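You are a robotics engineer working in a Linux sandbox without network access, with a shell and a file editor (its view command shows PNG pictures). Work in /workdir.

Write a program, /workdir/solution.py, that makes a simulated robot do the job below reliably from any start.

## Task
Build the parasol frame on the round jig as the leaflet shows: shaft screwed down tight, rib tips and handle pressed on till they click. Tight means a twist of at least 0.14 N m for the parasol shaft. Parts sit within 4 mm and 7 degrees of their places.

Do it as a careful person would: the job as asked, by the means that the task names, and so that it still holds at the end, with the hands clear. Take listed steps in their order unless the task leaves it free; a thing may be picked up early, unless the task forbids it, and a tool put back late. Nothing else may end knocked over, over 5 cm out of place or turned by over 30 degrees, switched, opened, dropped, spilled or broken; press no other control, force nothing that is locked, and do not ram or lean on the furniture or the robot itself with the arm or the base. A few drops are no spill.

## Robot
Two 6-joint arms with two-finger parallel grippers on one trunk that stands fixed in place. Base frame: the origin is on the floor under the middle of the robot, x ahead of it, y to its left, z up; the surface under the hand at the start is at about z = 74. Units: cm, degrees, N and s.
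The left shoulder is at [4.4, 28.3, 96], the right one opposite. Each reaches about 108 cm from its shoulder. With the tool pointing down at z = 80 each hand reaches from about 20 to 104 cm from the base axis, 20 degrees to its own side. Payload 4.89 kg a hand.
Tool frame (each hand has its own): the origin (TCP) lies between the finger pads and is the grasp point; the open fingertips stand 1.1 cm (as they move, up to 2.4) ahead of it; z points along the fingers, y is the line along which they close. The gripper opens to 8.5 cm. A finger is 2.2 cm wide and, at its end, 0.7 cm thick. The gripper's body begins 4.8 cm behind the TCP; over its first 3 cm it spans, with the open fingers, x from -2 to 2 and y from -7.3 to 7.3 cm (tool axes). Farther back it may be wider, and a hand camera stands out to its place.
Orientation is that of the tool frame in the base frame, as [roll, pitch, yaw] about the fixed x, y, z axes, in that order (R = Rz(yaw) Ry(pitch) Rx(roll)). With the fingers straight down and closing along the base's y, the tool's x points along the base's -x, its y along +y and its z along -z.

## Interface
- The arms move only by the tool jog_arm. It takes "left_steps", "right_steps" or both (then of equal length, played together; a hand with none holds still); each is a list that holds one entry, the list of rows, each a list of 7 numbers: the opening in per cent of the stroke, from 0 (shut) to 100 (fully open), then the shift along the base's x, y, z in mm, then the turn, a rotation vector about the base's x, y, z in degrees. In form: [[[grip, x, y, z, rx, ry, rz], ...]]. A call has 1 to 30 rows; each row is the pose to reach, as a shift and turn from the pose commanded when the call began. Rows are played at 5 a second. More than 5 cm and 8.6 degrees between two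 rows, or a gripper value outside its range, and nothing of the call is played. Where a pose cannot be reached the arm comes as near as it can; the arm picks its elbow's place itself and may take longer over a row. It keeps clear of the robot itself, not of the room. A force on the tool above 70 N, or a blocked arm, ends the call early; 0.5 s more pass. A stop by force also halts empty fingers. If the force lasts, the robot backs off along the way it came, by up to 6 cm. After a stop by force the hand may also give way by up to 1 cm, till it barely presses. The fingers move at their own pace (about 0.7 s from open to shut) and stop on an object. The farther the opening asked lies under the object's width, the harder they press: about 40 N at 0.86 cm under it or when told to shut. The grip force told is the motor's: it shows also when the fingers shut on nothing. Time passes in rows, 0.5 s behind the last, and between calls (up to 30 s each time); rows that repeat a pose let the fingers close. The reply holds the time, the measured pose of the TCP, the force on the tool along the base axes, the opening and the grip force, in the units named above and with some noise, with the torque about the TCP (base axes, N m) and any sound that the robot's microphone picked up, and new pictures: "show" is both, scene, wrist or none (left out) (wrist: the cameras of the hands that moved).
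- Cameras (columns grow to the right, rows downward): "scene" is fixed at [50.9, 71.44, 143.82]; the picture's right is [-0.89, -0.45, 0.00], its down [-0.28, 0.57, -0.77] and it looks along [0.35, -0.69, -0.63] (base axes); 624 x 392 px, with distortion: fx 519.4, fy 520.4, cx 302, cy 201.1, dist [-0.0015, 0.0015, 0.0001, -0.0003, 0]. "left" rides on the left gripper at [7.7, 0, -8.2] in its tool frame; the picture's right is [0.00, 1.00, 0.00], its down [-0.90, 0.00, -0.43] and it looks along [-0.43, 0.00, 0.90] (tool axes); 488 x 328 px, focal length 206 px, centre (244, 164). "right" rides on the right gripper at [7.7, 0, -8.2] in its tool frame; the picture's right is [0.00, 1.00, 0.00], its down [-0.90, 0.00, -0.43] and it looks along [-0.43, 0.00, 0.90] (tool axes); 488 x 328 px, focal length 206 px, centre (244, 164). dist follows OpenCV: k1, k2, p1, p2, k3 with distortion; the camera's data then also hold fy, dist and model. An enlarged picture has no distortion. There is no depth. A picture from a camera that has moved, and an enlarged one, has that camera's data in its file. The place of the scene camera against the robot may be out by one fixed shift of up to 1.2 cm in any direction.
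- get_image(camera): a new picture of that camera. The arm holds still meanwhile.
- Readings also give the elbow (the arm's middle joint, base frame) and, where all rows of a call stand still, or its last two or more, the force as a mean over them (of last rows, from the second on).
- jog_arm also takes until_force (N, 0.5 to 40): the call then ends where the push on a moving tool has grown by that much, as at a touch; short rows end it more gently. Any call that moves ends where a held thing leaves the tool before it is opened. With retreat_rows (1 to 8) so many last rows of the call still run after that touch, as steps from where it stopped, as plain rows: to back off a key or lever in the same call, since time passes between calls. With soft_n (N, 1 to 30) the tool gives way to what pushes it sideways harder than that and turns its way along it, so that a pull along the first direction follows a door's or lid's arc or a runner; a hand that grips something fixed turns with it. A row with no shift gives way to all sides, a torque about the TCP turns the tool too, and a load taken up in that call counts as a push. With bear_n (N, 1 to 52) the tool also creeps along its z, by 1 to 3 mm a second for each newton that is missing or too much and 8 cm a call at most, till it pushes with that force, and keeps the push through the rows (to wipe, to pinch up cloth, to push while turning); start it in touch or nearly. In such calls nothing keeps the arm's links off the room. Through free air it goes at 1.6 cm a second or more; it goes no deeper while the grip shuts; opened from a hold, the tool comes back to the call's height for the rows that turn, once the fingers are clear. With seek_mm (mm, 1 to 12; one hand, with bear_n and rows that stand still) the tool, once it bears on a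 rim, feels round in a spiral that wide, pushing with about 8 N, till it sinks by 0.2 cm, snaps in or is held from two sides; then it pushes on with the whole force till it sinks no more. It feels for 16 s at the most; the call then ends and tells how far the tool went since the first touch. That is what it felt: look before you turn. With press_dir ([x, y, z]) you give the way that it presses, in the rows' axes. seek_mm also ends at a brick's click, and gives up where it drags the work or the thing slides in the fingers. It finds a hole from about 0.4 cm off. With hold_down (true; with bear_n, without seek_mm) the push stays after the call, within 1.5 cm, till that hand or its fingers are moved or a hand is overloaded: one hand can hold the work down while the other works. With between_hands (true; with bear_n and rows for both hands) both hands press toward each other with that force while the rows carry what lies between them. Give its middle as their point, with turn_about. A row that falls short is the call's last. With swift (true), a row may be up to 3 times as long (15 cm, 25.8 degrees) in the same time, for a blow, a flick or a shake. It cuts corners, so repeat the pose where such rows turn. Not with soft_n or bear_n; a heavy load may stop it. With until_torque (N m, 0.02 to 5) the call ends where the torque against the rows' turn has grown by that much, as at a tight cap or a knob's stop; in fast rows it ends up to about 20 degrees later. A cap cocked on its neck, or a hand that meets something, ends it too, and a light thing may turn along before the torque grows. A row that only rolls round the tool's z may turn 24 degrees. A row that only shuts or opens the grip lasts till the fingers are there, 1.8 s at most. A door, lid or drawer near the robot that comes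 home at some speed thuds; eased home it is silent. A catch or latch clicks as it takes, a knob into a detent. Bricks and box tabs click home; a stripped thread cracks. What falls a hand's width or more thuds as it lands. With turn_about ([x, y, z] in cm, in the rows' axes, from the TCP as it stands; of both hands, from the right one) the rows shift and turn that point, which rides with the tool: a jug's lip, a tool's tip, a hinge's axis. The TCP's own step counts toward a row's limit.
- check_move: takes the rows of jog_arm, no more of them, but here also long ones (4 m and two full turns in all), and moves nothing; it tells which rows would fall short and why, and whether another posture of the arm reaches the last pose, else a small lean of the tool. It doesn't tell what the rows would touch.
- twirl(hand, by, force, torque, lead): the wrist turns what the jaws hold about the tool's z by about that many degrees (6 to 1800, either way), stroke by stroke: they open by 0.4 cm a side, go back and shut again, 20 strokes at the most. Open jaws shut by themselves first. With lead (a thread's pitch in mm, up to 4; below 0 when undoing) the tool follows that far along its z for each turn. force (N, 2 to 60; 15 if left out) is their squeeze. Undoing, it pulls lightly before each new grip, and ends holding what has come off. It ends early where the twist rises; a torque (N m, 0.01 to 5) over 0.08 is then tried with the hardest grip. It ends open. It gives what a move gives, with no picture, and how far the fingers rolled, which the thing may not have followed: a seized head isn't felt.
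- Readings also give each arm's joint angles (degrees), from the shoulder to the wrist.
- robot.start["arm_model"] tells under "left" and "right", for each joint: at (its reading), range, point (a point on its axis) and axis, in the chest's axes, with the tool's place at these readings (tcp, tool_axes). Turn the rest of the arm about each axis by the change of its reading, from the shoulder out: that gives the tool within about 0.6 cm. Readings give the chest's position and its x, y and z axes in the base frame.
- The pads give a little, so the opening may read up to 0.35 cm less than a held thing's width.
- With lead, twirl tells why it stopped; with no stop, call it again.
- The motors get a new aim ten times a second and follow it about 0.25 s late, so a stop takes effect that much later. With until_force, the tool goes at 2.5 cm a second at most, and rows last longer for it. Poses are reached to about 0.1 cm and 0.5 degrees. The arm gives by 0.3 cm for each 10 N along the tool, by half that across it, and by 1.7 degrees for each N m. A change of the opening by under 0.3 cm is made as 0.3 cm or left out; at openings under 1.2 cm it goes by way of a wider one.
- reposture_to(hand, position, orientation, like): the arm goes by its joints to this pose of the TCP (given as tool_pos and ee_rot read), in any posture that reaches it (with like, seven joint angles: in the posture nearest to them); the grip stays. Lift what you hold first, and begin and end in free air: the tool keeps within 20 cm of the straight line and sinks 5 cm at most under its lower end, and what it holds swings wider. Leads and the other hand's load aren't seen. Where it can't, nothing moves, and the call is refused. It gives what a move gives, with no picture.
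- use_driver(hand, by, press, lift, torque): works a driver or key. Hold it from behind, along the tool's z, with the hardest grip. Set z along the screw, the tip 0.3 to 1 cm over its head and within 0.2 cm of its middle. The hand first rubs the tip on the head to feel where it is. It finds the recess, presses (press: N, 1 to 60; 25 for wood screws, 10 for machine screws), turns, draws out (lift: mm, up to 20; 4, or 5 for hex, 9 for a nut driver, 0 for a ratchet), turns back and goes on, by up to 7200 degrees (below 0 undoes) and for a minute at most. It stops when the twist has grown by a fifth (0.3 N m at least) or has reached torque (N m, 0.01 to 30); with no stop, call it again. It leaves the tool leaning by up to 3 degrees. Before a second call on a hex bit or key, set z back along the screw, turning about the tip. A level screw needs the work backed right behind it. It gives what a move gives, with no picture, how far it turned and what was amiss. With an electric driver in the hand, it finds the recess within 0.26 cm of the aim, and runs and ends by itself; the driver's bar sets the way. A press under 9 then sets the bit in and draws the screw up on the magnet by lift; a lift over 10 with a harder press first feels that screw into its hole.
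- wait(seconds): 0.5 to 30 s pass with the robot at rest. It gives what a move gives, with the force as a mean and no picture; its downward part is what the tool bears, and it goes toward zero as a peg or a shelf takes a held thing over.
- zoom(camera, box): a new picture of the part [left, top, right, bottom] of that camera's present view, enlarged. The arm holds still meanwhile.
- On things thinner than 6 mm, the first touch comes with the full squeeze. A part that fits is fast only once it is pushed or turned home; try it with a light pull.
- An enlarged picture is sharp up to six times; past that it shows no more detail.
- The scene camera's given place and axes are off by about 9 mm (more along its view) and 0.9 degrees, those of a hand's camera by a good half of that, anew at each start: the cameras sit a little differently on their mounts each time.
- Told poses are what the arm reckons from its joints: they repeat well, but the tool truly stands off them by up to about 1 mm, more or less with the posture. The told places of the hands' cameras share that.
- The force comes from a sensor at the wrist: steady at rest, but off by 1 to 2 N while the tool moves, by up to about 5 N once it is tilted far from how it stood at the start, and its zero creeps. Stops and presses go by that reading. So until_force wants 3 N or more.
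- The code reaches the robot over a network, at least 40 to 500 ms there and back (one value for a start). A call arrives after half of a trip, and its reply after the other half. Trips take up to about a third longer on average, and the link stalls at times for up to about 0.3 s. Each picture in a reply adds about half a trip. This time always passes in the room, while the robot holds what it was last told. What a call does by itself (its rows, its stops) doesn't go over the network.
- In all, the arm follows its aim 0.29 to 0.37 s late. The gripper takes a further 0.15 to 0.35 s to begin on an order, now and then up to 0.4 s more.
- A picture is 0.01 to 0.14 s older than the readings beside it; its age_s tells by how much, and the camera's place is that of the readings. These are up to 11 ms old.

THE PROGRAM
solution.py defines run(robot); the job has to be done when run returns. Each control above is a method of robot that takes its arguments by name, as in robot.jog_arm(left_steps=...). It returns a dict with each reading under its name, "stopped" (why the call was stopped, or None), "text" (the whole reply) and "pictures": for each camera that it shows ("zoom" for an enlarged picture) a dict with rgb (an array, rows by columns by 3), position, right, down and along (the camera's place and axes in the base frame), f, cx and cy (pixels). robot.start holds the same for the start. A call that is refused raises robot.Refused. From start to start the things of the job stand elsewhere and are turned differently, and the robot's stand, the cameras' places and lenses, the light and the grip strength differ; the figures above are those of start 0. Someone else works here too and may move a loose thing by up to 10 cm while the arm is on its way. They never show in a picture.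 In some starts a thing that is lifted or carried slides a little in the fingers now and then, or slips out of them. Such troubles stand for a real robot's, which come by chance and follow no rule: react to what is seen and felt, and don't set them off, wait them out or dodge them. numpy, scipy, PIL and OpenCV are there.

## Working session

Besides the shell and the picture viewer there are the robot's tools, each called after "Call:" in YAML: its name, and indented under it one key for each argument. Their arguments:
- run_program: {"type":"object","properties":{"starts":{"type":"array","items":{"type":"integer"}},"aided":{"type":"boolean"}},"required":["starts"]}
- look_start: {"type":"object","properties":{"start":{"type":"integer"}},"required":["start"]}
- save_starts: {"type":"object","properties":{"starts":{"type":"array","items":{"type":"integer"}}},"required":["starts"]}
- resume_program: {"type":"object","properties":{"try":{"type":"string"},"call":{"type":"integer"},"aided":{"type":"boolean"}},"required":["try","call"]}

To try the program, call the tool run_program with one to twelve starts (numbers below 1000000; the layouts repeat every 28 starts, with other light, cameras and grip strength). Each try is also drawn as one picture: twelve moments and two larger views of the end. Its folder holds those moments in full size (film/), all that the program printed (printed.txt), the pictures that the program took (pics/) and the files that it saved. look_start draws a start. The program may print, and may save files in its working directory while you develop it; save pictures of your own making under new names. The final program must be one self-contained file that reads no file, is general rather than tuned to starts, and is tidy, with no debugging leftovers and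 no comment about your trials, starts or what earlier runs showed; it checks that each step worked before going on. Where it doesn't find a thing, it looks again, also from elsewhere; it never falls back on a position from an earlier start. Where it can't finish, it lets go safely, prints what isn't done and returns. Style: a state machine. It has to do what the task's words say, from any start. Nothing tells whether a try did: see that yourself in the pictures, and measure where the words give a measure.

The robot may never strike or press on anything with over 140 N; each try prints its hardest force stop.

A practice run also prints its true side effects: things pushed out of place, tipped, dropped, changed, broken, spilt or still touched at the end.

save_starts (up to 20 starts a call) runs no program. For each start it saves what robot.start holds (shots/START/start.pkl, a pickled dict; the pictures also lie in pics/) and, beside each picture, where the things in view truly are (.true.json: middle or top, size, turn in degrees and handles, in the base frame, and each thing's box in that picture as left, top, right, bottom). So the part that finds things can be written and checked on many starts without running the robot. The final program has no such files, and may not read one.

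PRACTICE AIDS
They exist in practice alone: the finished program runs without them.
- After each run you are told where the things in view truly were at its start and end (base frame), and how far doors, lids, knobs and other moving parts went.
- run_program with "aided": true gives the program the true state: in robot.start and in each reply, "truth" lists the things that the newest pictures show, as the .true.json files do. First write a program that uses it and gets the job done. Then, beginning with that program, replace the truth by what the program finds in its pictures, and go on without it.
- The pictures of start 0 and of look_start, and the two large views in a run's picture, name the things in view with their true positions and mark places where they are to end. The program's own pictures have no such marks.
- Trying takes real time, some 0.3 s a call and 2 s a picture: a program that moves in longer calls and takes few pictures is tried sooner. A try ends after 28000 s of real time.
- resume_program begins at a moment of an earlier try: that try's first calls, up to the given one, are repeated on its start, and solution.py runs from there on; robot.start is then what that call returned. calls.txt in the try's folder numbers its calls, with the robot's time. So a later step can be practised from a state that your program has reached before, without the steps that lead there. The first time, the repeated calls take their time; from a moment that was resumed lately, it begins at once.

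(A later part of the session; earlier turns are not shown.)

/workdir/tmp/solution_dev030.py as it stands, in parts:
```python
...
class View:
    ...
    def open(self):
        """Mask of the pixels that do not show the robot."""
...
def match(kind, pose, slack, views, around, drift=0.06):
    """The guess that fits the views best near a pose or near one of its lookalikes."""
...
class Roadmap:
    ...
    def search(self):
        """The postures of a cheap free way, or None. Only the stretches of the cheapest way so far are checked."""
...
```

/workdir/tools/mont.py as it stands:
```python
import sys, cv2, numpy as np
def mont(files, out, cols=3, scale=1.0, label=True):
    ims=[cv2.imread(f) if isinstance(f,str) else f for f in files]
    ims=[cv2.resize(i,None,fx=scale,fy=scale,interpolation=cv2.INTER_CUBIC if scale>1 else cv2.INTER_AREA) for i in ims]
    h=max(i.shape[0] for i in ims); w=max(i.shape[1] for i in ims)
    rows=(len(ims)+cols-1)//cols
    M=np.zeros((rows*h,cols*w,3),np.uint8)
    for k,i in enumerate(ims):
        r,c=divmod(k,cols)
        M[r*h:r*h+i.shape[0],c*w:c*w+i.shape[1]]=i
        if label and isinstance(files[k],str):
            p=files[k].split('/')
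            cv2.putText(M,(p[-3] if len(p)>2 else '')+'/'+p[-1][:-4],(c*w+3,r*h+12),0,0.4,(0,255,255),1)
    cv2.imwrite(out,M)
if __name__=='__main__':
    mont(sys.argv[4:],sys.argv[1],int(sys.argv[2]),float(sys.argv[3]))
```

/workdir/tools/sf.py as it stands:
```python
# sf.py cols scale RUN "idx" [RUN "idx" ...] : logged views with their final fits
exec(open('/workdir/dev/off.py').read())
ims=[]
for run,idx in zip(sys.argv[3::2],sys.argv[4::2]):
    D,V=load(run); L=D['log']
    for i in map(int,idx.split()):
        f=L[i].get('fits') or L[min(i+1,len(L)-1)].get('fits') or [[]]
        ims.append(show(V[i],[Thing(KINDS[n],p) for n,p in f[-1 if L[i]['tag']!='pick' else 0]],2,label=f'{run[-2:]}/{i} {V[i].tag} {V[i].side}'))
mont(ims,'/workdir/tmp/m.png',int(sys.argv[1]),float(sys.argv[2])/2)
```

```bash
cd /workdir && head -22 runs/036_start81/printed.txt | cut -c1-130; python3 - <<'P'
import re,glob,numpy as np,collections
cnt=collections.Counter(); rows=[]
for f in sorted(glob.glob('runs/02[578]_*/trace.txt')+glob.glob('runs/030_*/trace.txt')):
    kind=None; ins=None
    for l in open(f):
        m=re.search(r'leg (\w+) (.+?) w ',l)
        if m: kind=m.group(2); goal=np.array([float(x) for x in re.findall(r'\[([^\]]*)\]',l)[-1].split()])
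        if kind=='crown': c=goal
        if l.startswith('INSERT'): ins=[]
        elif re.match(r'[A-Z]',l):
            if ins is not None and kind=='rib':
                cnt[len(ins),l.split()[0]]+=1
                if len(ins)>1:
                    r=(goal-c)*[1,1,0]; r/=np.linalg.norm(r); t=np.cross([0,0,1],r)
                    print(f[5:-10],[f'{(p-ins[-1])@r:.2f} {(p-ins[-1])@t:.2f} {(p-ins[-1])[2]:.2f}' for p in ins[:-1]],l.split()[0])
            ins=None
        elif ins is not None and (m:=re.match(r'\s+\d+ [lr]\s+2\d uf \[([^\]]*)\]',l)): ins.append(np.array([float(x) for x in m.group(1).split(',')]))
print(sorted(cnt.items()))
P
```

```text
0  (0, [68, 68, 68])
1 rad 0.02 tan 0.02 e [ 0.07 -0.65  0.27] z 80.19 F [-0.3, 0.6, 0.5] True (0, [68, 68, 68]) (0, [68, 68, 68])
2 rad 0.02 tan -0.02 e [0.12 0.18 0.09] z 80.2 F [0.4, -0.2, 1.3] True (0, [68, 69, 68]) (0, [68, 68, 68])
3 rad 0.00 tan 0.02 e [-0.15 -0.08 -0.14] z 80.21 F [0.3, 0.0, 0.5] True (0, [68, 68, 68]) (0, [68, 68, 68])
4 rad 0.03 tan 0.00 e [-0.06 -0.39 -0.08] z 80.21 F [-0.3, 0.9, 0.8] True (0, [68, 68, 68]) (0, [68, 68, 68])
5 rad 0.00 tan -0.01 e [ 0.26  0.5  -0.81] z 80.75 F [-0.4, -0.1, 1.7] True (0, [68, 69, 68]) caught
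6 rad -0.09 tan -0.01 e [-0.08  0.11  0.07] z 80.78 F [-0.7, 0.8, 0.3] True (0, [68, 69, 68]) caught
7 rad 0.11 tan -0.03 e [-0.08  1.02  0.19] z 80.27 F [0.4, 0.1, 1.6] True (0, [68, 69, 68]) (0, [68, 68, 68])
8 rad 0.03 tan -0.02 e [-0.33  0.08  0.03] z 80.29 F [0.7, 0.0, 1.2] True (0, [68, 68, 68]) (0, [68, 68, 68])
9 rad -0.06 tan -0.02 e [-0.01 -0.47 -0.03] z 80.23 F [-0.5, 0.2, 1.1] True (0, [68, 68, 68]) (0, [68, 68, 68])
10 rad 0.00 tan 0.00 e [-0.1   0.3   0.27] z 80.22 F [-0.1, -0.5, 1.2] True (0, [68, 68, 68]) (0, [68, 68, 68])
11 rad 0.02 tan -0.02 e [ 0.15 -0.25  0.26] z 80.22 F [0.4, 0.0, 1.1] True (0, [68, 68, 68]) (0, [68, 68, 68])
12 rad -0.05 tan 0.03 e [-0.   -0.62 -0.09] z 80.23 F [-0.1, 0.1, 0.5] True (0, [68, 68, 68]) (0, [68, 68, 68])
13 rad 0.00 tan 0.01 e [-0.2  -0.55  0.06] z 80.89 F [-0.2, 0.6, 1.8] True (0, [68, 68, 68]) caught
14 rad -0.02 tan 0.01 e [ 0.15 -0.82  0.08] z 80.88 F [-0.3, 0.2, 1.0] True (0, [68, 68, 68]) caught
15 rad 0.06 tan -0.01 e [-0.16  0.38  0.08] z 80.73 F [-0.5, -0.2, 0.0] True (0, [68, 69, 68]) caught
16 rad 0.04 tan -0.01 e [-0.3  -0.06 -0.13] z 80.84 F [-1.1, 0.6, 1.8] True (0, [68, 68, 68]) caught
17 rad 0.04 tan 0.01 e [-0.33 -0.6   0.27] z 80.84 F [-0.7, 0.2, 0.8] True (0, [68, 68, 68]) caught
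18 rad 0.03 tan -0.02 e [-0.    0.22  0.14] z 80.75 F [0.3, 0.1, 1.0] True (0, [68, 69, 68]) caught
19 rad 0.04 tan 0.01 e [-0.02 -0.13  0.32] z 80.84 F [-0.7, 0.0, 0.6] True (0, [68, 69, 68]) caught
20 rad -0.11 tan -0.00 e [ 0.01 -0.71  0.1 ] z 81.0 F [-1.3, 0.2, 0.3] True (2, [69, 68, 68]) caught
21 rad -0.03 tan 0.03 e [-0.03  0.33  0.37] z 80.76 F [-0.3, 0.3, 0.7] True (0, [68, 69, 68]) caught
025_start45 ['0.27 -0.19 -0.59', '0.12 -0.15 -0.01', '0.27 -0.30 -0.58', '0.18 0.01 -0.04', '-0.04 -0.18 -0.04', '0.27 -0.30 -0.61'] RECOVER
025_start45 ['0.02 0.36 -0.02', '0.06 0.15 -0.01', '0.06 0.52 -0.55', '-0.18 0.13 -0.01', '0.14 0.41 -0.41', '-0.09 0.50 -0.42'] RECOVER
025_start45 ['-0.25 0.08 1.14'] CHECK
025_start46 ['0.03 0.04 0.50'] CHECK
025_start47 ['0.13 -0.05 0.02', '0.08 -0.01 0.03', '0.10 -0.14 0.00', '0.11 -0.02 0.00', '-0.13 -0.08 0.01', '0.16 -0.12 0.04'] RECOVER
025_start47 ['0.11 0.59 -0.53', '0.16 0.48 -0.46', '0.18 0.88 0.05', '-0.31 0.19 0.00', '0.04 0.36 -0.53', '-0.17 0.47 -0.41'] RECOVER
025_start51 ['-0.31 -0.05 1.16', '-0.37 -0.03 1.11', '-0.20 -0.14 0.56'] CHECK
025_start51 ['-0.18 -0.06 0.61', '-0.21 -0.07 0.60', '-0.17 -0.18 0.72'] CHECK
025_start51 ['-0.03 -0.04 0.64', '-0.02 -0.02 0.65', '-0.03 -0.09 0.60'] CHECK
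027_start112 ['-0.06 0.09 0.63', '-0.19 0.15 1.18'] CHECK
027_start114 ['-0.16 -0.07 1.23', '-0.23 -0.13 1.24', '-0.13 -0.17 1.15', '-0.15 -0.06 1.16', '-0.47 -0.17 0.94', '-0.12 -0.14 0.81'] CHECK
027_start115 ['-0.08 -0.08 0.60', '-0.15 0.04 0.62'] CHECK
027_start115 ['-0.04 0.04 0.63', '-0.05 0.04 0.61'] CHECK
027_start116 ['0.06 -0.09 0.62', '0.02 -0.09 0.63', '0.08 -0.15 0.68', '0.16 -0.04 0.62', '-0.12 -0.08 0.58', '0.29 -0.08 0.46'] CHECK
027_start116 ['-0.25 0.01 0.70', '-0.33 0.03 1.27', '-0.29 -0.03 0.64', '0.34 0.06 0.53'] CHECK
027_start116 ['-0.03 0.04 1.84'] CHECK
027_start118 ['0.34 0.02 0.06', '0.19 -0.08 0.15', '0.65 0.04 -0.08', '0.08 0.10 -0.01', '0.45 -0.03 0.00', '0.42 0.22 0.62'] RECOVER
027_start119 ['-0.06 0.08 0.61', '-0.07 0.12 0.65'] CHECK
027_start120 ['-0.12 0.06 1.14', '-0.14 0.04 1.14', '-0.19 0.01 1.15', '-0.06 0.12 0.58', '-0.37 0.02 1.14'] CHECK
027_start120 ['0.02 -0.00 0.59'] CHECK
027_start121 ['-0.15 -0.09 0.62', '-0.21 -0.04 0.55', '-0.15 -0.14 0.55'] CHECK
027_start122 ['-0.20 -0.04 0.54', '-0.21 0.03 0.54', '-0.22 -0.10 0.52'] CHECK
027_start74 ['-0.17 -0.09 0.57', '-0.21 0.00 0.55', '-0.14 -0.10 0.51'] CHECK
027_start74 ['-0.07 0.03 0.59', '-0.07 0.14 0.56'] CHECK
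028_start53 ['0.07 -0.19 -0.02', '0.02 -0.17 0.01', '0.15 -0.24 -0.59', '0.16 -0.14 -0.60', '-0.18 -0.16 -0.04', '0.18 -0.25 -0.58'] RECOVER
028_start53 ['0.26 0.03 1.11', '0.41 0.15 1.09'] CHECK
028_start70 ['-0.30 -0.09 1.05', '-0.38 -0.12 1.01', '-0.30 -0.22 1.00'] CHECK
028_start75 ['0.11 -0.04 0.56'] CHECK
030_start101 ['0.14 0.06 0.56'] CHECK
030_start101 ['0.10 -0.12 -0.01', '0.06 -0.03 0.00', '0.13 -0.15 0.01', '0.24 -0.02 0.00', '-0.14 -0.11 0.02', '0.31 -0.14 -0.02'] RECOVER
030_start101 ['-0.06 0.18 0.54', '0.14 0.10 0.59', '-0.22 0.39 0.54'] CHECK
030_start55 ['-0.11 -0.06 0.61', '-0.20 -0.02 0.61', '-0.14 -0.06 0.54'] CHECK
030_start80 ['-0.21 -0.11 0.59', '-0.28 -0.04 1.15', '-0.19 -0.15 0.58'] CHECK
030_start81 ['-0.32 -0.04 1.05', '-0.33 0.09 1.00', '-0.36 -0.10 0.91'] CHECK
030_start83 ['-0.00 0.01 0.09', '0.01 0.11 0.09'] CHECK
030_start83 ['-0.14 0.04 -0.02', '-0.29 -0.05 0.01', '0.16 0.09 -0.61', '-0.04 0.08 0.02', '0.37 0.04 -0.47', '0.33 0.20 -0.46'] RECOVER
030_start98 ['-0.03 -0.01 0.58', '-0.03 0.04 0.60'] CHECK
030_start98 ['-0.22 -0.08 0.58', '-0.23 -0.04 0.59', '-0.13 -0.12 0.76'] CHECK
030_start99 ['-0.11 0.11 0.57', '-0.10 0.11 0.45', '-0.02 0.05 0.29', '-0.08 0.24 0.41', '-0.39 0.12 0.17'] PLAN
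[((1, 'CHECK'), 262), ((1, 'RECOVER'), 1), ((2, 'CHECK'), 6), ((3, 'CHECK'), 8), ((4, 'CHECK'), 12), ((5, 'CHECK'), 1), ((6, 'CHECK'), 1), ((6, 'PLAN'), 1), ((7, 'CHECK'), 2), ((7, 'RECOVER'), 8)]
```

```bash
cd /workdir && for r in 030_start101 030_start83; do n=$(grep -A1 "does not go in" runs/$r/trace.txt | tail -1 | awk '{print $3}'); echo == $r $n; tools/tr $r $((n-52)) $n | grep -v "zoom\|fit jig" | cut -c1-100 | grep -v " [lr] [34] " ; done
```

```text
== 030_start101 284
 233 l 21 uf [76.52 -.76 80.26] F [-.1 -.6 1.8] w .39 36.9 stopped in row 21 (left hand): the force 
CHECK call 233 t 655.0
 235 l 7 [76.56 -.72 84.45] F [-.4 -.1 .4] w 1.29 .1
 fit rib sup .82 seen 1.74 d [ .01 -.01 -.05 -.51 -.26 -.26]
PLAN call 237 t 658.8
 leg left rib w .4 c 0 lean .0 .0 [83.02 33.73 75.35] [82.13 -2.29 77.85]
PICK call 237 t 658.8
 238 r 17 [42.01 -30.0 106.02] F [.6 -.8 -.1] w 6.21 .0
 239 l 9 [84.98 11.06 89.26] F [-.2 -.7 .5] w 1.29 .1
 240 l 11 [86.87 30.93 81.96] F [-.4 -.7 .7] w 1.29 .1
 fit rib sup .94 seen .76 d [ .06 -.05 -. .02 -. -.02]
 242 l 12 uf [86.95 30.84 77.81] F [-.3 -.3 1.2] w 1.29 .1
 244 l 9 uf [86.91 30.84 81.28] F [-.2 -.5 .4] w .39 36.6
HOVER call 244 t 676.7
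 245 l 16 uf [82.93 9.23 86.65] F [-.2 -.2 .7] w .39 36.7
 246 l 12 uf [82.15 2.49 86.22] F [-.4 -.1 .8] w .39 36.3
 248 r 15 [60.4 -9.24 94.22] F [2.0 -3.6 -2.5] w 6.21 .0
 249 r 10 [63.59 1.58 92.51] F [2.3 -5.5 -3.4] w 6.21 .1
 fit rib sup .50 seen 1.24 d [-.01 -. .1 .09 1.1 -.09]
 fit rib sup .50 seen 1.22 d [-.03 . .16 .21 1.9 -.28]
 fit rib sup .84 seen 1.26 d [ .11 -. -.01 .26 -.16 -.03]
 hold d [-.79 -. .27 .54 5.49 -.23]
INSERT call 250 t 698.5
 251 r 9 [60.2 -12.98 94.33] F [2.4 -4.2 -3.2] w 6.21 .0
 252 r 18 [42.0 -30.02 105.96] F [.4 -.9 .0] w 6.21 .2
 253 l 6 uf [82.02 3.06 82.4] F [-.1 -.4 .8] w .39 36.2
 255 r 18 [59.93 -9.59 90.87] F [2.4 -4.2 -2.8] w 6.21 .1
 256 r 8 [64.77 -2.06 90.18] F [2.3 -5.4 -3.4] w 6.21 .1
 fit rib sup .77 seen 1.07 d [-.01 .05 .04 .07 .22 .11]
 fit crown sup .88 seen 1.03 d [-.02 .03 -.01 .09 .1 .07]
 fit rib sup .78 seen 1.06 d [.03 .06 .07 .15 .21 .15]
 fit rib sup .78 seen 1.05 d [.01 .08 .1 .17 .08 .03]
 hold d [-.01 .05 .04 .07 .22 .11]
 259 l 21 uf [82.22 3.06 81.07] F [.0 -.5 2.0] w .39 36.2 stopped in row 17 (left hand): the force o
 260 l 5 uf [82.19 3.08 82.34] F [-.1 -.6 .3] w .39 36.4
 262 l 21 uf [82.13 3.02 81.08] F [.4 -.1 1.4] w .39 36.7 stopped in row 16 (left hand): the force o
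 263 l 5 uf [82.12 3.01 82.38] F [-.3 -.7 .7] w .39 36.2
 265 l 21 uf [82.25 3.09 81.09] F [-.3 .2 2.2] w .39 36.5 stopped in row 16 (left hand): the force o
 266 l 5 uf [82.22 3.06 82.42] F [-.1 -.3 .3] w .39 36.9
 268 r 18 [54.94 -1.13 89.7] F [2.4 -5.5 -3.6] w 6.21 .1
 fit rib sup .74 seen 1.06 d [-. .01 .01 .11 .06 .05]
 fit crown sup .79 seen .84 d [-.01 .01 -. .06 -.03 .17]
 fit rib sup .76 seen 1.07 d [.04 .01 .03 .23 .08 .1 ]
 fit rib sup .74 seen 1.17 d [-.13 .04 .08 .24 .33 .06]
 hold d [.04 .01 .03 .23 .08 .1 ]
 271 l 21 uf [82.12 3.2 81.08] F [.7 -.2 1.4] w .39 36.7 stopped in row 15 (left hand): the force on
 272 l 5 uf [82.03 3.13 82.39] F [-.1 -.3 .7] w .39 36.5
 274 l 21 uf [82.21 2.82 81.1] F [.1 -.1 1.9] w .39 36.5 stopped in row 16 (left hand): the force on
 275 l 5 uf [82.2 2.84 82.41] F [-.2 -.4 .6] w .39 37.1
 277 l 21 uf [82.24 3.27 81.06] F [-.5 -.4 1.9] w .39 36.8 stopped in row 16 (left hand): the force 
 278 l 5 uf [82.23 3.26 82.36] F [.1 -.4 .4] w .39 36.5
 280 r 18 [64.91 -1.9 90.2] F [1.9 -4.3 -3.3] w 6.21 .1
 fit rib sup .80 seen 1.05 d [ . . -. .1 -.07 . ]
 fit crown sup .88 seen 1.00 d [-.01 . . .14 .17 -.95]
 fit rib sup .80 seen 1.05 d [ .02 . .01 .2 -.1 .03]
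 fit rib sup .85 seen 1.00 d [ .15 .04 .07 .16 -.03 . ]
 hold d [ . . -. .1 -.07 . ]
 283 l 21 uf [82.1 2.96 81.08] F [.3 -.3 1.1] w .39 36.9 stopped in row 15 (left hand): the force on
 284 l 5 uf [81.99 3.01 82.37] F [.0 -.2 .5] w .39 36.5
 !! the rib does not go in
RECOVER call 284 t 779.0
== 030_start83 304
 252 r 16 [82.78 -30.02 94.45] F [-1.8 -1.0 -1.1] w 1.0 .0
 253 get_image right pic 90
 255 r 12 [82.22 -34.84 87.96] F [-1.5 -2.0 -.7] w 1.0 .1
 256 get_image right pic 92
 found leaflet None
 found rib (array([83.99 13.97 78.3 ]) 'flat' np.float64(1.0))
PLAN call 257 t 754.3
 leg right rib w .4 c 0 lean 19.0 20.0 [76.38 14.83 75.85] [ 80.68 -13.04 77.74]
PICK call 257 t 754.3
 258 r 15 [83.45 -11.43 90.17] F [-1.6 -1.7 -.1] w 1.27 .1
 259 r 12 [79.45 14.43 82.1] F [-.3 -1.7 .7] w 1.27 .2
 fit rib sup .98 seen .92 d [ .56 -.09 .02 -.02 . .14]
PLAN call 260 t 785.0
 leg right rib w .4 c 0 lean 19.0 20.0 [76.93 14.68 75.86] [ 80.68 -13.04 77.74]
PICK call 260 t 785.0
 261 r 6 [79.94 14.33 82.14] F [-.3 -1.4 .3] w 1.27 .0
 fit rib sup .98 seen .94 d [-.04 .03 . -.01 . -.03]
 263 r 12 uf [81.34 14.25 78.1] F [-.3 -1.1 1.0] w 1.27 .0
 265 r 9 uf [81.35 14.25 81.68] F [-.3 -1.3 -.5] w .35 39.6
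HOVER call 265 t 797.0
 266 r 20 uf [77.83 .92 83.6] F [-.2 .7 -1.0] w .35 38.8
 267 r 12 uf [76.84 -10.89 85.99] F [.1 1.5 -2.0] w .35 39.2
 269 l 25 [74.46 .72 93.59] F [3.6 -2.5 4.2] w 1.27 .0
 fit rib sup .39 seen 1.24 d [-.02 . .13 .04 1.32 -.13]
 fit rib sup .44 seen 1.28 d [-.06 -.05 .32 -.12 1.99 .53]
 fit rib sup .69 seen 1.15 d [-.13 -.02 .04 -.13 .33 .26]
 hold d [ .4 -.05 .28 -.23 -1.3 .46]
INSERT call 270 t 818.0
 271 l 25 [42.07 30.07 105.97] F [-.2 .6 .0] w 1.27 .0
 272 r 7 uf [77.19 -11.06 81.65] F [.7 .3 -1.1] w .35 39.4
 274 l 28 [73.89 1.23 87.65] F [3.5 -2.1 4.5] w 1.27 .0
 fit rib sup .74 seen .80 d [-.01 -. .03 -.03 -.03 .13]
 fit crown sup .90 seen .83 d [-.06 -.01 -.01 .07 -.28 -.5 ]
 fit rib sup .78 seen .83 d [-.21 -.01 .12 -.05 .36 .01]
 fit rib sup .74 seen .89 d [-.17 -. .12 -.13 .22 .2 ]
 hold d [-.21 -.01 .12 -.05 .36 .01]
 277 r 21 uf [76.99 -10.9 80.83] F [.3 1.0 -1.3] w .35 39.6 stopped in row 10 (right hand): the forc
 280 r 20 uf [77.17 -10.89 80.86] F [.3 .9 -1.0] w .35 39.2 stopped in row 9 (right hand): the force
 283 r 21 uf [76.71 -10.79 80.24] F [.3 .9 -1.1] w .35 38.9 stopped in row 15 (right hand): the forc
 284 r 5 uf [76.72 -10.91 81.52] F [.8 .9 -2.2] w .35 39.4
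 286 l 10 [79.43 14.58 95.17] F [3.6 -2.5 4.0] w 1.27 .1
 fit rib sup .76 seen .95 d [ . . -.02 .01 -.19 -.22]
 fit crown sup .87 seen .95 d [ .01 .01 . -.07 -.06 .07]
 fit rib sup .76 seen 1.05 d [-.4 .01 -.03 .01 .43 -.33]
 fit rib sup .73 seen 1.09 d [-.13 -. .1 -.18 .11 .29]
 hold d [-.4 .01 -.03 .01 .43 -.33]
 289 r 21 uf [76.88 -10.88 80.87] F [.6 .7 -1.9] w .35 39.2 stopped in row 11 (right hand): the forc
 292 r 21 uf [76.55 -10.64 80.38] F [-.5 -1.7 -2.5] w .35 39.3 stopped in row 13 (right hand): the f
 293 r 5 uf [76.62 -10.5 81.69] F [.3 1.1 -2.4] w .35 39.2
 295 r 21 uf [76.5 -10.8 80.39] F [2.9 3.3 -3.0] w .35 39.3 stopped in row 13 (right hand): the forc
 296 r 5 uf [76.5 -10.93 81.65] F [.9 .5 -1.7] w .35 38.9
 298 l 9 [81.65 5.25 92.05] F [3.2 -3.2 4.3] w 1.27 .0
 fit rib sup .68 seen .99 d [-. -. .01 -. .02 -.02]
 fit crown sup .89 seen .88 d [-.01 -.01 -. .03 -.11 .99]
 fit rib sup .69 seen .99 d [-.01 -.01 .02 -.01 .05 -.06]
 fit rib sup .69 seen .99 d [-.09 -.02 .07 . -.05 -.02]
 hold d [-. -. .01 -. .02 -.02]
 303 r 21 uf [76.89 -10.79 80.85] F [1.1 .9 -.9] w .35 38.7 stopped in row 11 (right hand): the forc
 !! the rib does not go in
RECOVER call 304 t 901.5
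INSPECT call 304 t 901.5
```

```bash
cd /workdir && cat src/i_planning.py
```

```text
# ---------------------------------------------------------------- choosing grips and stopovers

PLAY = 0.9
LIFT = 3.5
APPROACH = 4.2
ELBOW_ROOM = 6.0
HANDLING_COST = 2.5
PASSING_WAY = 0.3 * Z
ESCAPES = unit(np.vstack([Z, ring(1, 1, 12), ring(1, 0.3, 12)]))


class Grasp(NamedTuple):
    """The tool's pose in the part's frame."""
    pose: np.ndarray
    station: Station
    cost: float


class Place(NamedTuple):
    """Where a part can stay and the way it leaves from there; `owner` is the part that lies there, or the seat."""
    pose: np.ndarray
    way_out: np.ndarray = LIFT * Z
    owner: object = None
    cost: float = 0.0


class Leg(NamedTuple):
    """One arm takes a part from `start` to `end`, the places' poses being spun to suit the grasp."""
    arm: Arm
    grasp: Grasp
    start: Place
    end: Place


def grasp_pose(station, tilt, aside=0.0, depth=1.2):
    """The station lies `aside` from the pads' middle line and `depth` behind their ends."""
    return station.pose @ turn(Y, tilt) @ DOWN @ shift(-aside, 0, depth - fingertip(station.width))


@lru_cache(maxsize=None)
def grasps(kind):
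    """All grasps in which only the pads touch the part."""
    found = []
    for station in kind.stations:
        hand = balls(hand_solids(station.width)[4:])
        for tilt, (aside, depth, cost) in itertools.product(station.tilts, station.pad_points):
            pose = grasp_pose(station, tilt, aside, depth)
            if gaps(kind.solids, apply(pose, hand[:, :3]), hand[:, 3]).min() > 0.4:
                found.append(Grasp(pose, station, station.cost + cost))
    return found


def stopovers(cell, part, unsteady=(), count=10):
    """Places on the bare table, well apart, where a part can be set down: to rest, or with the unsteady leanings."""
    kind, (near, far) = part.kind, cell.table
    spots = lattice(near + [6, 14, 0], far - [22, 14, 0], near[2], 2.0).reshape(-1, 3)
    loads = [arm.load for arm in cell.arms]
    solids = [solid for thing in cell.things if thing not in loads for solid in thing.solids]
    room = gaps(solids, spots + 0.5 * Z, 0, cap=15)
    costs = np.where(room > kind.radius + 2.5, np.maximum(8 - room, 0) / 5 + ramp(spots[:, 0] - near[0], 14, 4), np.inf)
    places = []
    while count and np.isfinite(costs.min()):
        best, count = np.argmin(costs + norm(spots - (near + far) / 2, axis=1) / 40), count - 1
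        spot, cost = spots[best], costs[best] + norm(spots[best] - part.middle) / 25
        places += [Place(frame(spot) @ rest, cost=cost) for rest in kind.rests(kind.leanings[0], ROUND)]
        places += [Place(frame(spot) @ rest, cost=cost + 0.5) for leaning in (*kind.leanings[1:], *unsteady)
                   for rest in kind.rests(leaning, 2 * ROUND)]
        costs[norm(spots - spot, axis=1) < 9] = np.inf
    return places


def free_way(cell, part):
    """How a loose part is lifted: straight up unless something is over it, else rather toward the robot."""
    body = carried(part.kind, part.pose)
    paths = np.multiply.outer(np.linspace(0.4, 1, 6), LIFT * ESCAPES)[:, :, None] + body[:, :3]
    rooms = gaps(cell.scenery(part), paths, body[:, 3], cap=0.6).min((0, 2))
    return LIFT * ESCAPES[np.argmax(rooms + ESCAPES @ [-0.05, 0, 0.3])]


def over_rails(cell):
    """The room just over the tray's small rails, between which the fingers would catch."""
    trays = [thing for thing in cell.things if thing.kind is TRAY]
    return [solid for tray in trays for solid in moved(shift(z=0.3), tray.solids[1:])]


class Planner:
    """Finds the cheapest chain of grasps and places that brings a part to a goal.

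    Each way for an arm to hold the part at a place links that place with that arm's grasp. The links that matter
    are checked for clearance till the cheapest chain has none left unchecked.
    """

    def __init__(self, cell, kind, starts, between, goals):
        self.cell, self.places, self.holder = cell, starts + between + goals, cell.holder
        self.grasps = list(grasps(kind))
        self.part = starts[0].owner if len(starts) == 1 else None
        if self.holder:
            self.part = self.holder.load
            self.grasps.append(Grasp(inv(self.holder.hold), self.holder.station, 0.0))
        index = np.arange(len(self.places))
        self.at_start = np.where(index < len(starts), 0, np.inf)
        self.at_goal = np.where(index >= len(starts + between), 0, np.inf)
        self.in_hand = np.full(2 * len(self.grasps), np.inf)
        if self.holder:
            self.in_hand[cell.arms.index(self.holder) - 2] = 0
        self.poses = np.reshape([place.pose for place in self.places], (-1, 1, 4, 4)) @ kind.spins
        self.grips = np.array([grasp.pose for grasp in self.grasps])
        self.widths, self.fees = np.transpose([(grasp.station.width, grasp.cost) for grasp in self.grasps])
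        links = [self.links(place, side) for place in index for side, arm in enumerate(cell.arms) if arm.offer is None]
        self.hand, self.place, self.spin, self.costs = map(np.concatenate, zip(*links, np.zeros((4, 0), int)))
        self.cost, self.first_leg = self.solve()

    def links(self, place, side):
        """The links of one place and one arm whose hand is above the table and within reach."""
        x, y, z, height = (self.poses[place, :, 2] @ self.grips).transpose(2, 0, 1)
        widths = self.widths[:, None]
        lowest = height + np.minimum(z * fingertip(widths) - 1.1 * np.abs(x) - (widths / 2 + 1) * np.abs(y), -9 * z - 4)
        grasp, spin = np.nonzero((lowest > self.cell.table[0][2] - 0.05) & (z < 0.4))
        tools = self.poses[place, spin] @ self.grips[grasp]
        costs = strain(inverse(self.cell.arms[side].sign, tools)) + (lean(tools) / 50) ** 2 + 2 * np.abs(tools[:, 2, 1])
        costs += HANDLING_COST + (self.fees[grasp] + self.places[place].cost) / 2
        for mishap in self.cell.mishaps:
            costs += 3 * (np.abs(tools - mishap)[:, :3] < [0.2, 0.2, 0.2, APPROACH + 1]).all((1, 2))
        keep = np.isfinite(costs)
        return 2 * grasp[keep] + side, np.full(keep.sum(), place), spin[keep], costs[keep]

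    def spread(self, at_place, in_hand):
        """Cheapest costs from those given to every place and every arm's grasp."""
        at_place, in_hand = at_place.copy(), in_hand.copy()
        for _ in range(4):
            np.minimum.at(in_hand, self.hand, at_place[self.place] + self.costs)
            np.minimum.at(at_place, self.place, in_hand[self.hand] + self.costs)
        return at_place, in_hand

    def check(self, links):
        """Adds the cost of coming and going to links; infinite where there is no room for it."""
        groups = {}
        for link in links:
            owner = self.places[self.place[link]].owner
            key = self.hand[link] % 2, self.widths[self.hand[link] // 2], owner if isinstance(owner, Thing) else None
            groups.setdefault(key, []).append(link)
        for (side, width, part), group in groups.items():
            arm = self.cell.arms[side]
            tools = self.poses[self.place[group], self.spin[group]] @ self.grips[self.hand[group] // 2]
            ways = np.array([self.places[place].way_out for place in self.place[group]])
            joints = inverse(arm.sign, np.stack([tools, tools @ shift(z=-APPROACH / 3), tools @ shift(z=-APPROACH),
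                                                 frame(ways / 2) @ tools, frame(ways) @ tools]))
            room = np.where(np.ptp(joints, axis=0).max(1) < 50, 1.0, 0.0)
            solids = self.cell.scenery(part, self.part) + over_rails(self.cell) + arm.other.parked
            opened = [(postures, width + PLAY) for postures in joints]
            for postures, *hand in [(joints[0], width), *opened, (joints[-1], width, throat(width))]:
                if (free := room > 0).any():
                    room[free] = np.minimum(room[free], arm.clearance(postures[free], solids, *hand))
            extra = np.maximum(1.2 - 2 * room, 0) + np.nan_to_num(strain(joints).max(0)) - strain(joints[0])
            self.costs[group] += np.where(room > 0, extra, np.inf)

    def solve(self):
        """The cost of the cheapest chain and its first leg."""
        checked, batch = np.zeros(len(self.costs), bool), 60
        while True:
            to_place, to_hand = self.spread(self.at_start, self.in_hand)
            from_place, from_hand = self.spread(self.at_goal, np.full(len(self.in_hand), np.inf))
            through = self.costs + np.minimum(to_place[self.place] + from_hand[self.hand],
                                              to_hand[self.hand] + from_place[self.place])
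            if not np.isfinite(through).any():
                return np.inf, None
            unchecked = np.flatnonzero(~checked & np.isfinite(through))
            if not (through[unchecked] < through.min() + 1e-6).any():
                break
            unchecked = unchecked[np.argsort(through[unchecked])]
            at_ends = np.isfinite(np.minimum(self.at_start, self.at_goal))[self.place[unchecked]]
            links = np.union1d(unchecked[:batch], unchecked[at_ends][:batch])
            self.check(links)
            checked[links], batch = True, min(batch * 3 // 2, 1000)
        take = None if self.holder else np.argmin(self.at_start[self.place] + self.costs + from_hand[self.hand])
        hand = self.in_hand.argmin() if self.holder else self.hand[take]
        give = np.argmin(np.where(self.hand == hand, self.costs + from_place[self.place], np.inf))
        start = None if self.holder else self.spun(take)
        return through.min(), Leg(self.cell.arms[hand % 2], self.grasps[hand // 2], start, self.spun(give))

    def spun(self, link):
        return self.places[self.place[link]]._replace(pose=self.poses[self.place[link], self.spin[link]])


def plan_lift(cell, starts):
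    """A leg that just takes the part at one of the starts; None if no hand gets round any of them."""
    return Planner(cell, starts[0].owner.kind, starts, [], starts).first_leg


def plan_aside(cell, start, wanted):
    """A leg that sets the part at a start down where it leaves the one at a wanted place free, if any does."""
    part = start.owner

    def frees(pose):
        part.pose = pose
        leg, part.pose = plan_lift(cell, [wanted]), start.pose
        return leg is not None

    places = [place for place in stopovers(cell, part) if norm(origin(place.pose - wanted.pose)) > 3 * ELBOW_ROOM]
    while places and frees(frame()):
        leg = Planner(cell, part.kind, [start], [], places).first_leg
        if leg is None or frees(leg.end.pose):
            return leg
        places = [place for place in places if norm(origin(place.pose - leg.end.pose)) > ELBOW_ROOM]
    return None


def room_left(goal, starts, taken):
    """How much of `ELBOW_ROOM` a rib at a goal would leave round the ribs at all starts but the taken one."""
    lifted = [shift(z=LIFT / 2) @ start.pose for start in starts if start is not taken]
    others = np.reshape([carried(RIB, pose) for pose in lifted], (-1, 4))
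    return gaps(moved(goal.pose, RIB.solids), others[:, :3], others[:, 3], ELBOW_ROOM).min(initial=ELBOW_ROOM)


def hardest_pair(cell, starts, goals):
    """Shares out the ribs among their seats; of the pairs that leave the most room, tells the hardest to join."""
    costs = np.array([[min(Planner(cell, RIB, [start], [], [goal]).cost, 50) for goal in goals] for start in starts])
    rated = [((room_left(goals[j], starts, starts[i]), costs[i, j]), starts[i], goals[j])
             for i, j in zip(*linear_sum_assignment(costs))]
    return max(rated, key=itemgetter(0))[1:]


def plan_offer(arm, centre, goals):
    """Sets where an arm holds out its rib near a centre for the other arm to take, if possible on to a goal."""
    tools = frame(centre) @ ATTITUDES @ frame(-apply(arm.hold, RIB.middle))
    joints = inverse(arm.sign, tools)
    costs = (strain(joints) + angle_between(tools[:, :3, 2], arm.sign * Y - 1.5 * Z) / 20
             + angle_between((tools @ arm.hold)[:, :3, 2], arm.sign * Y + 1.5 * Z) / 20)
    order = np.argsort(costs + arm.cell.random.random(len(costs)))[:min(np.isfinite(costs).sum(), 80)]
    best = np.inf, None
    for i in order[arm.room(joints[order], arm.cell.scenery(arm.load) + arm.other.parked) > TRAVEL_MARGIN][:25]:
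        arm.offer = tools[i]
        start = Place(tools[i] @ arm.hold, PASSING_WAY, arm.load)
        planner = Planner(arm.cell, RIB, [start], [], goals + [start._replace(cost=40)])
        if planner.cost + costs[i] / 2 < best[0]:
            best = planner.cost + costs[i] / 2, tools[i]
    arm.offer = best[1]
    if arm.offer is None:
        raise Trouble("the rib cannot be passed to the other hand")
```

```bash
cd /workdir && cat src/e_vision.py
```

```text
# ---------------------------------------------------------------- matching models to pictures


@dataclass
class Lens:
    """Corrections for one hand camera: of its pose, its focal length and its colours."""
    mount: np.ndarray = field(default_factory=frame)
    scale: float = 1.0
    gain: np.ndarray = field(default_factory=lambda: np.ones(3))

    def balance(self, rgb):
        """Sets the gain by a picture whose greenest part is the table."""
        colours = cv2.blur(rgb.astype(np.float32), (9, 9)).reshape(-1, 3)
        greenness = colours[:, 1] / (colours[:, 0] + colours[:, 2] + 30)
        self.gain = TABLE_COLOUR / np.median(colours[greenness > np.percentile(greenness, 80)], axis=0)


class View:
    """A picture, its camera, and the solids of the robot as it stood."""

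    def __init__(self, picture, lens, robot):
        self.picture, self.lens, self.robot, self.raw = picture, lens, robot, picture["rgb"]
        axes = np.column_stack([picture[name] for name in ("right", "down", "along")])
        self.told = frame(picture["position"], Rotation.from_matrix(axes).as_matrix())
        self.told_focal, self.centre = picture["f"], np.array([picture["cx"], picture["cy"]]) - 0.5
        self.maps = {}

    @property
    def pose(self):
        return self.told @ self.lens.mount

    @property
    def focal(self):
        return self.told_focal * self.lens.scale

    @cached_property
    def rgb(self):
        return cv2.GaussianBlur((self.raw * self.lens.gain).astype(np.float32), (0, 0), 0.6)

    @cached_property
    def open(self):
        """Mask of the pixels that do not show the robot."""
        mask = np.ones(self.raw.shape[:2], np.uint8)
        for solid in self.robot:
            points = vertices(solid)
            ahead = apply(inv(self.pose), points)[:, 2] > 1.5
            if ahead.mean() > 0.5:
                cv2.fillConvexPoly(mask, cv2.convexHull(self.pixels(points[ahead]).astype(np.int32)), 0)
        return mask

    def without(self, solids):
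        """The same view with more solids masked out."""
        return View(self.picture, self.lens, self.robot + solids)

    def pixels(self, points):
        local = apply(inv(self.pose), points)
        return self.centre + self.focal * local[..., :2] / np.maximum(local[..., 2:], 0.5)

    def grain(self, points):
        """The size of a pixel at these points."""
        return norm(points - origin(self.pose), axis=-1) / self.focal

    def within(self, pixels):
        return ((pixels > 4) & (pixels < np.array(self.raw.shape[1::-1]) - 5)).all(-1)

    def shows(self, material, points):
        """Likeness to a material where points fall in the picture; NaN where they are out of view."""
        if material not in self.maps:
            values = np.where(self.open, likeness(material, self.rgb), np.nan)
            self.maps[material] = np.pad(values, 1, constant_values=np.nan)
        values = self.maps[material]
        pixels = np.clip(self.pixels(points) + 1.5, 0, np.array(values.shape[::-1]) - 1).astype(int)
        return values[pixels[..., 1], pixels[..., 0]]


def outline(pieces, pose, view, count):
    """Points on the outline of convex pieces, and the unit directions in which the outline faces there."""
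    pieces = [apply(pose, piece) for piece in pieces]
    hulls = []
    for piece in pieces:
        pixels = view.pixels(piece)
        order = cv2.convexHull(pixels.astype(np.float32), returnPoints=False)[:, 0]
        sides = np.roll(pixels[order], -1, 0) - pixels[order]
        hulls.append((piece[order], np.roll(piece[order], -1, 0), pixels[order], sides[:, ::-1] * [1, -1]))
    starts, ends, _, outward = map(np.concatenate, zip(*hulls))
    along = np.r_[0, np.cumsum(norm(outward, axis=1) + 1e-6)]
    samples = count * min(len(pieces), 3)
    places = np.interp((np.arange(samples) + 0.5) / samples * along[-1], along, np.arange(len(along)))
    side = places.astype(int)
    points = starts[side] + (places - side)[:, None] * (ends - starts)[side]
    outward = unit(outward[side])
    beyond = view.pixels(points) + 1.5 * outward
    free = np.all([(beyond @ normals.T > (normals * pixels).sum(1)).any(1) for _, _, pixels, normals in hulls], 0)
    facing = unit(np.cross(points - origin(view.pose), (ends - starts)[side]))
    facing *= np.sign(((facing @ view.pose[:3, :2]) * outward).sum(1))[:, None]
    return points[free], facing[free]


def find_edges(view, material, points, facing, reach):
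    """How far outward of each outline point the material ends, in cm; NaN where no such edge is within reach."""
    pixels = view.pixels(points)
    way = 100 * (view.pixels(points + 0.01 * facing) - pixels)
    step = max(0.5 / np.median(norm(way, axis=1)), reach / 30)
    count = int(np.ceil(reach / step))
    offsets = step * np.arange(-count - 9, count + 10)
    grid = (pixels[:, None] + offsets[:, None] * way[:, None]).astype(np.float32)
    colours = cv2.remap(view.rgb, grid[..., 0], grid[..., 1], cv2.INTER_LINEAR, borderMode=cv2.BORDER_REPLICATE)
    at, rows = np.arange(9, len(offsets) - 9), np.arange(len(points))
    contrast = norm(colours[:, at + 2] - colours[:, at - 2], axis=2)
    if material is mirror:
        ending = ramp(contrast, 3, 13)
    else:
        alike = likeness(material, colours)
        faint = ramp(contrast, 70, 30) if material is black else ramp(contrast, 150, 80)
        beyond = np.minimum(alike[:, at + 4], alike[:, at + 9]) * faint
        ending = np.maximum(alike[:, at - 3], alike[:, at - 6]) * (1 - beyond)
    best = (ending * (contrast + 10) * (1 - 0.5 * np.abs(offsets[at]) / (count * step))).argmax(1)
    window = colours[rows[:, None], at[best, None] + np.arange(-6, 7)]
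    inner, outer = window[:, :2].mean(1, keepdims=True), window[:, -2:].mean(1, keepdims=True)
    share = ((window - outer) * (inner - outer)).sum(2) / (((inner - outer) ** 2).sum(2) + 1e-6)
    found = offsets[at[best]] + step * (np.clip(share, -0.2, 1.2).sum(1) - 6.5)
    return np.where(ending[rows, best] > 0.4, found, np.nan)


@dataclass(eq=False)
class Guess:
    """A pose to be refined. `slack` is how far it may shift along and turn about the axes of `pivot`."""
    kind: Kind
    pose: np.ndarray
    slack: tuple
    pivot: np.ndarray = None
    around: list = field(default_factory=list)
    support: float = 0.0
    seen: float = 0.0

    def __post_init__(self):
        if self.pivot is None:
            self.pivot = frame(apply(self.pose, self.kind.middle))
        if self.kind.symmetry == ROUND:
            self.slack = self.slack * np.r_[1, 1, 1, 1 - (self.pose[:3, 2] @ self.pivot[:3, :3]) ** 2]

    @property
    def rating(self):
        return self.support * min(self.seen, 1)

    def edges(self, view, drift, reach):
        """Visible outline points, their directions and distances to edges, and the visible share of the outline."""
        found, total = [(np.zeros((0, 3)), np.zeros((0, 3)), np.zeros(0))], 1e-6
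        eye = origin(view.pose)
        for material, pieces in self.kind.shapes.items():
            points, facing = outline(pieces, frame(drift) @ self.pose, view, self.kind.detail)
            total += len(points)
            toward = unit(eye - points)
            visible = view.within(view.pixels(points))
            if visible.any():
                visible &= ~hidden(self.around, eye, points + 0.3 * toward)
                beyond = 15 if material is black else 0
                visible &= ~hidden(view.robot, eye - 4 * toward, points - beyond * toward, 0.05)
            if visible.any():
                points, facing = points[visible], facing[visible]
                found.append((points, facing, find_edges(view, material, points, facing, reach)))
        points, facing, offsets = map(np.concatenate, zip(*found))
        return points, facing, offsets, len(points) / total


def leverage(pivot, points, facing):
    """How far outline points move outward for each cm and degree of motion in the pivot's axes."""
    return np.hstack([facing @ pivot[:3, :3], np.radians(np.cross(points - origin(pivot), facing) @ pivot[:3, :3])])


def refine(guesses, views, reach, drift=0.05, lens=None):
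    """Moves the guesses till their outlines meet the edges in the views, and rates how well they do.

    Each camera may stand off its told place by about `drift`. If a lens is given, it is corrected as well.
    """
    slack = np.r_[np.ravel([guess.slack for guess in guesses]), [drift] * 3 * len(views), [0.6] * 6, 0.01] + 1e-5
    state, first_view = np.zeros(len(slack)), 6 * len(guesses)
    for span in np.geomspace(reach, min(reach, 0.15), 4 if reach > 0.3 else 2):
        blocks = []
        for (i, guess), (j, view) in itertools.product(enumerate(guesses), enumerate(views)):
            place = slice(first_view + 3 * j, first_view + 3 * j + 3)
            points, facing, offsets, seen = guess.edges(view, state[place], span)
            points, facing, found = points[offsets == offsets], facing[offsets == offsets], offsets[offsets == offsets]
            rows = np.zeros((len(found), len(slack)))
            rows[:, 6 * i:6 * i + 6], rows[:, place] = leverage(guess.pivot, points, facing), facing
            if lens:
                rows[:, -7:-1] = -leverage(view.pose, points, facing)
                rows[:, -1] = -(facing @ view.pose[:3, 2]) * apply(inv(view.pose), points)[:, 2]
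            blocks.append((rows, found, view.grain(points), np.full(len(found), seen / max(len(offsets), 1)),
                           np.full(len(found), i), [(i, seen)]))
        rows, offsets, blur, shares, owners, seen = map(np.concatenate, zip(*blocks))
        step, noise = np.zeros(len(slack)), 0.025 + 0.4 * blur
        for spread in span / np.array([2, 3, 5, 8, 12]):
            weights = 30 * shares / noise ** 2 / (1 + ((offsets - rows @ step) / np.maximum(spread, noise)) ** 2) ** 1.5
            step = np.linalg.solve(rows.T * weights @ rows + np.diag(slack ** -2.0),
                                   rows.T @ (weights * offsets) - state / slack ** 2)
        state += step
        met = shares * ramp(np.abs(offsets - rows @ step) / noise, 4, 0.5)
        for i, guess in enumerate(guesses):
            motion = guess.pivot @ twist(step[6 * i:6 * i + 6]) @ inv(guess.pivot)
            guess.pose, guess.pivot = motion @ guess.pose, motion @ guess.pivot
            guess.seen = seen[seen[:, 0] == i, 1].sum()
            guess.support = met[owners == i].sum() / max(guess.seen, 0.12)
        if lens:
            lens.mount, lens.scale = lens.mount @ twist(step[-7:-1]), lens.scale * (1 + step[-1])
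```

```bash
cd /workdir && cat dev/off.py; cat dev/j1.py; grep -n "zoom" runs/030_start101/trace.txt | awk '$2>=254 && $2<=257'; grep -n "zoom" runs/030_start83/trace.txt | awk '$2>=273 && $2<=275'; grep -n "^SLID\|^HELD_FAST\|^RESTING" src/*.py
```

```text
import glob,pickle,sys,time,json
for f in sorted(glob.glob('/workdir/src/*.py')): exec(compile(open(f).read(),f,'exec'))
sys.path.insert(0,'/workdir/tools')
from mont import mont
np.set_printoptions(precision=2,suppress=True,linewidth=200)
KINDS={k.name:k for k in (JIG,*INVENTORY)}
class Lazy:
    def __init__(s,run,D): s.run,s.D=run,D
    def __len__(s): return len(s.D['log'])
    def __getitem__(s,i):
        if isinstance(i,slice): return [s[j] for j in range(*i.indices(len(s)))]
        D=s.D; l=dict(D['log'][i])
        if 'img' in l:
            n,a,b=l['img']; f=open(f'/workdir/runs/{s.run}/{n}','rb'); f.seek(a); l['rgb']=cv2.imdecode(np.frombuffer(f.read(b),'u1'),1)
        elif 'rgb' not in l: l['rgb']=np.zeros((328,488,3),'u1')
        class Rb: start=dict(D['start'],**l['read'])
        c=Cell(Rb); v=View(l,Lens(*l['lens']),c.left.solids+c.right.solids); v.tag=l['tag']; v.side=l['side']; v.read=l['read']; v.cell=c; v.call=l.get('call'); v.truth=l.get('truth')
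        v.things=[Thing(KINDS[n],p) for n,p in l['things'] if n in KINDS]; return v
def load(run):
    D=pickle.load(open(f'/workdir/runs/{run}/log.pkl','rb')); return D,Lazy(run,D)
def show(v,gs=(),s=1,reach=.2,label=''):
    im=cv2.resize((255*np.clip(v.rgb[...,::-1]/230,0,1)**.8).astype('u1'),None,fx=s,fy=s,interpolation=cv2.INTER_CUBIC)
    for g in gs:
        if isinstance(g,Thing): g=Guess(g.kind,g.pose,RESTING,around=[x for t in gs if t is not g for x in moved(t.pose,t.kind.solids)])
        P,F,O,_=g.edges(v,np.zeros(3),reach)
        for p,f,o in zip(P,F,O):
            cv2.circle(im,tuple(np.round((v.pixels(p)+.5)*s-.5).astype(int).tolist()),1 if s>1 else 0,(0,255,255) if o==o else (255,0,255),-1)
            if o==o and s>1: cv2.circle(im,tuple(np.round((v.pixels(p+o*f)+.5)*s-.5).astype(int).tolist()),0,(255,255,0))
    if v.pose[2,1]>0: im=im[::-1,::-1].copy()
    cv2.putText(im,label,(3,14*s),0,.5*s,(255,255,255),s)
    return im
def six(M): return np.r_[origin(M),rotation_vector(M[:3,:3])]
def truths(n):
    T={}
    for f in glob.glob(f'/workdir/shots/{n%28}/pics/*.true.json'):
        for t in json.load(open(f))['things']: T[t['name'],tuple(t['centre'])]=t
    return list(T.values())
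import base64,zlib
NCALL=[0]; SNAPS={}; TRACE=[]
def note(*a):
    TRACE.append(' '.join(str(x) for x in a))
_call2=Cell.call
def call2(self,control,**a):
    NCALL[0]+=1
    r=_call2(self,control,**a)
    if control=='jog_arm':
        s='left' if 'left_steps' in a else 'right'
        note('    ',NCALL[0],s[0],len(a[s+'_steps'][0]),'uf' if 'until_force' in a else '',r[s+'_tool_pos'],'F',r[s+'_wrist_force'],'M',r[s+'_moment'],'w',r[s+'_gripper_width'],r[s+'_grip_force'],r.get('heard') or '',(r['stopped'] or '')[:70])
    elif LOG:
        LOG[-1]['truth']=r.get('truth'); note('    ',NCALL[0],control,a.get('camera'),'pic',len(LOG)-1)
    return r
Cell.call=call2
_jog=Arm.jog
def jog(self,poses,start=None,**o):
    r=_jog(self,poses,start,**o)
    if not r and not within(self.pose,poses[-1],.4,2): note('  SHORT',six(inv(self.pose)@poses[-1]),self.cell.readings['text'][:200].replace('\n',' '))
    return r
Arm.jog=jog
_refine=refine
def refine(guesses,views,*a,**k):
    before=[g.pose for g in guesses]; _refine(guesses,views,*a,**k)
    if TAG[0] not in('orient','survey'):
        for g,b in zip(guesses,before): note('  fit',g.kind.name,'sup %.2f seen %.2f'%(g.support,g.seen),'d',six(inv(b)@g.pose))
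        if LOG: LOG[-1].setdefault('fits',[]).append([(g.kind.name,g.pose) for g in guesses])
def snap(job):
    c=job.cell; seats=[job.jig]+[s for st in job.steps for s in st]
    return dict(things=[(t.kind.name,t.pose.tolist()) for t in c.things],seats=[c.things.index(s.part) if s.part in c.things else None for s in seats],tight=job.tight,
        table=np.array(c.table).tolist(),lens=[(a.lens.mount.tolist(),float(a.lens.scale),a.lens.gain.tolist(),a.opening,a.camera.tolist(),float(a.first_view.told_focal)) for a in c.arms])
def restore(robot,S):
    global table_corners
    robot.start['pictures']={s:robot.get_image(camera=s)['pictures'][s] for s in('left','right')}; NCALL[0]+=2
    job=Job(robot); c=job.cell; K={k.name:k for k in(JIG,*INVENTORY)}
    c.things=[Thing(K[n],np.array(p)) for n,p in S['things']]; job.tight=S['tight']
    for s,i in zip([job.jig]+[s for st in job.steps for s in st],S['seats']): s.part=None if i is None else c.things[i]
    for a,l in zip(c.arms,S['lens']): a.lens.mount,a.lens.scale,a.lens.gain,a.opening=np.array(l[0]),l[1],np.array(l[2]),l[3]
    tc=table_corners; table_corners=lambda v,l:tuple(np.array(S['table'])); furnish(c,None,S['table'][0][2]); table_corners=tc
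    job.orient=lambda:State.PLAN; job.roomy=True
    return job
def wrap(name):
    f=getattr(Job,name)
    def g(self):
        TAG[0]=name
        if name=='plan' and not any(a.load for a in self.cell.arms): SNAPS[NCALL[0]]=snap(self)
        note(name.upper(),'call',NCALL[0],'t',self.cell.readings['t'])
        if name in('survey','plan'): EXTRA['snaps']=SNAPS; dump(self.cell.robot); open('trace.txt','w').write('\n'.join(TRACE))
        try: r=f(self)
        except Exception as e: note('  !!',e); raise
        if name in("plan","offer","clear") and r in(State.PICK,State.INSERT,State.SET_DOWN):
            arm,gr,st,en=self.leg; note('  leg',arm.side,(st.owner if st else self.part).kind.name,'w',gr.station.width,'c',gr.cost,'lean',st and lean(st.pose@gr.pose).round(),lean(en.pose@gr.pose).round(),st and origin(st.pose),origin(en.pose))
        return r
    setattr(Job,name,g)
for s in State: wrap(s.name.lower())
RESUME=None
def run(robot):
    try:
        if RESUME: NCALL[0]=RESUME[0]
        job=restore(robot,RESUME[1]) if RESUME else Job(robot)
        job.run(); print('t',job.cell.readings['t'],'calls',NCALL[0],'cpu',round(time.process_time()),'MB',__import__('resource').getrusage(0).ru_maxrss//1000)
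    except Exception: print(traceback.format_exc()[-900:])
    finally:
        EXTRA['snaps']=SNAPS; dump(robot); open('trace.txt','w').write('\n'.join(TRACE))
_find=Search.find
def find(self,kind,seats=(),spot=None):
    t=_find(self,kind,seats,spot)
    if t is None or (spot is not None and not any(norm(origin(h.pose@b)-origin(t.pose))<1 for h in self.things for b in h.kind.berths.get(kind,[]))): note('  found',kind.name,t and (t.middle,'stray' if t.stray else 'flat',angle_between(t.pose[:3,2],Z).round()))
    return t
Search.find=find
_mh=measure_hold
def measure_hold(arm,views,*a,**k):
    b=arm.load.pose; n=len(TRACE)
    try: _mh(arm,views,*a,**k)
    finally:
        own=[x for x in TRACE[n:] if x.startswith('  fit '+arm.load.kind.name+' sup')]; rest=TRACE[n+1:TRACE.index(own[1],n+1)]; TRACE[n:]=[own[0]]+rest+[own[1],own[-1]]
    note('  hold d',six(inv(b)@arm.load.pose)); LOG[-1]['fits']=LOG[-1]['fits'][:2]+[[(arm.load.kind.name,arm.load.pose)]+[(m.kind.name,m.pose) for m in (a[0] if a else [])]]
362:     254 zoom left pic 88
365:     257 zoom right pic 89
394:     273 zoom right pic 98
396:     275 zoom left pic 99
src/f_finding.py:6:RESTING = (1.0, 1.0, 0.06, 0.3, 0.3, 15)
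src/f_finding.py:7:HELD_FAST = (0.03, 0.08, 0.04, 0.5, 0.7, 0.5)
src/f_finding.py:8:SLID = (0.4, 0.1, 0.4, 0.7, 6, 0.7)
```

```bash
cd /workdir && OMP_NUM_THREADS=1 timeout 300 python3 tools/sf.py 2 1.5 030_start101 "88 89" 030_start83 "98 99" 030_start81 "67 68"
```

```text
(no output)
```

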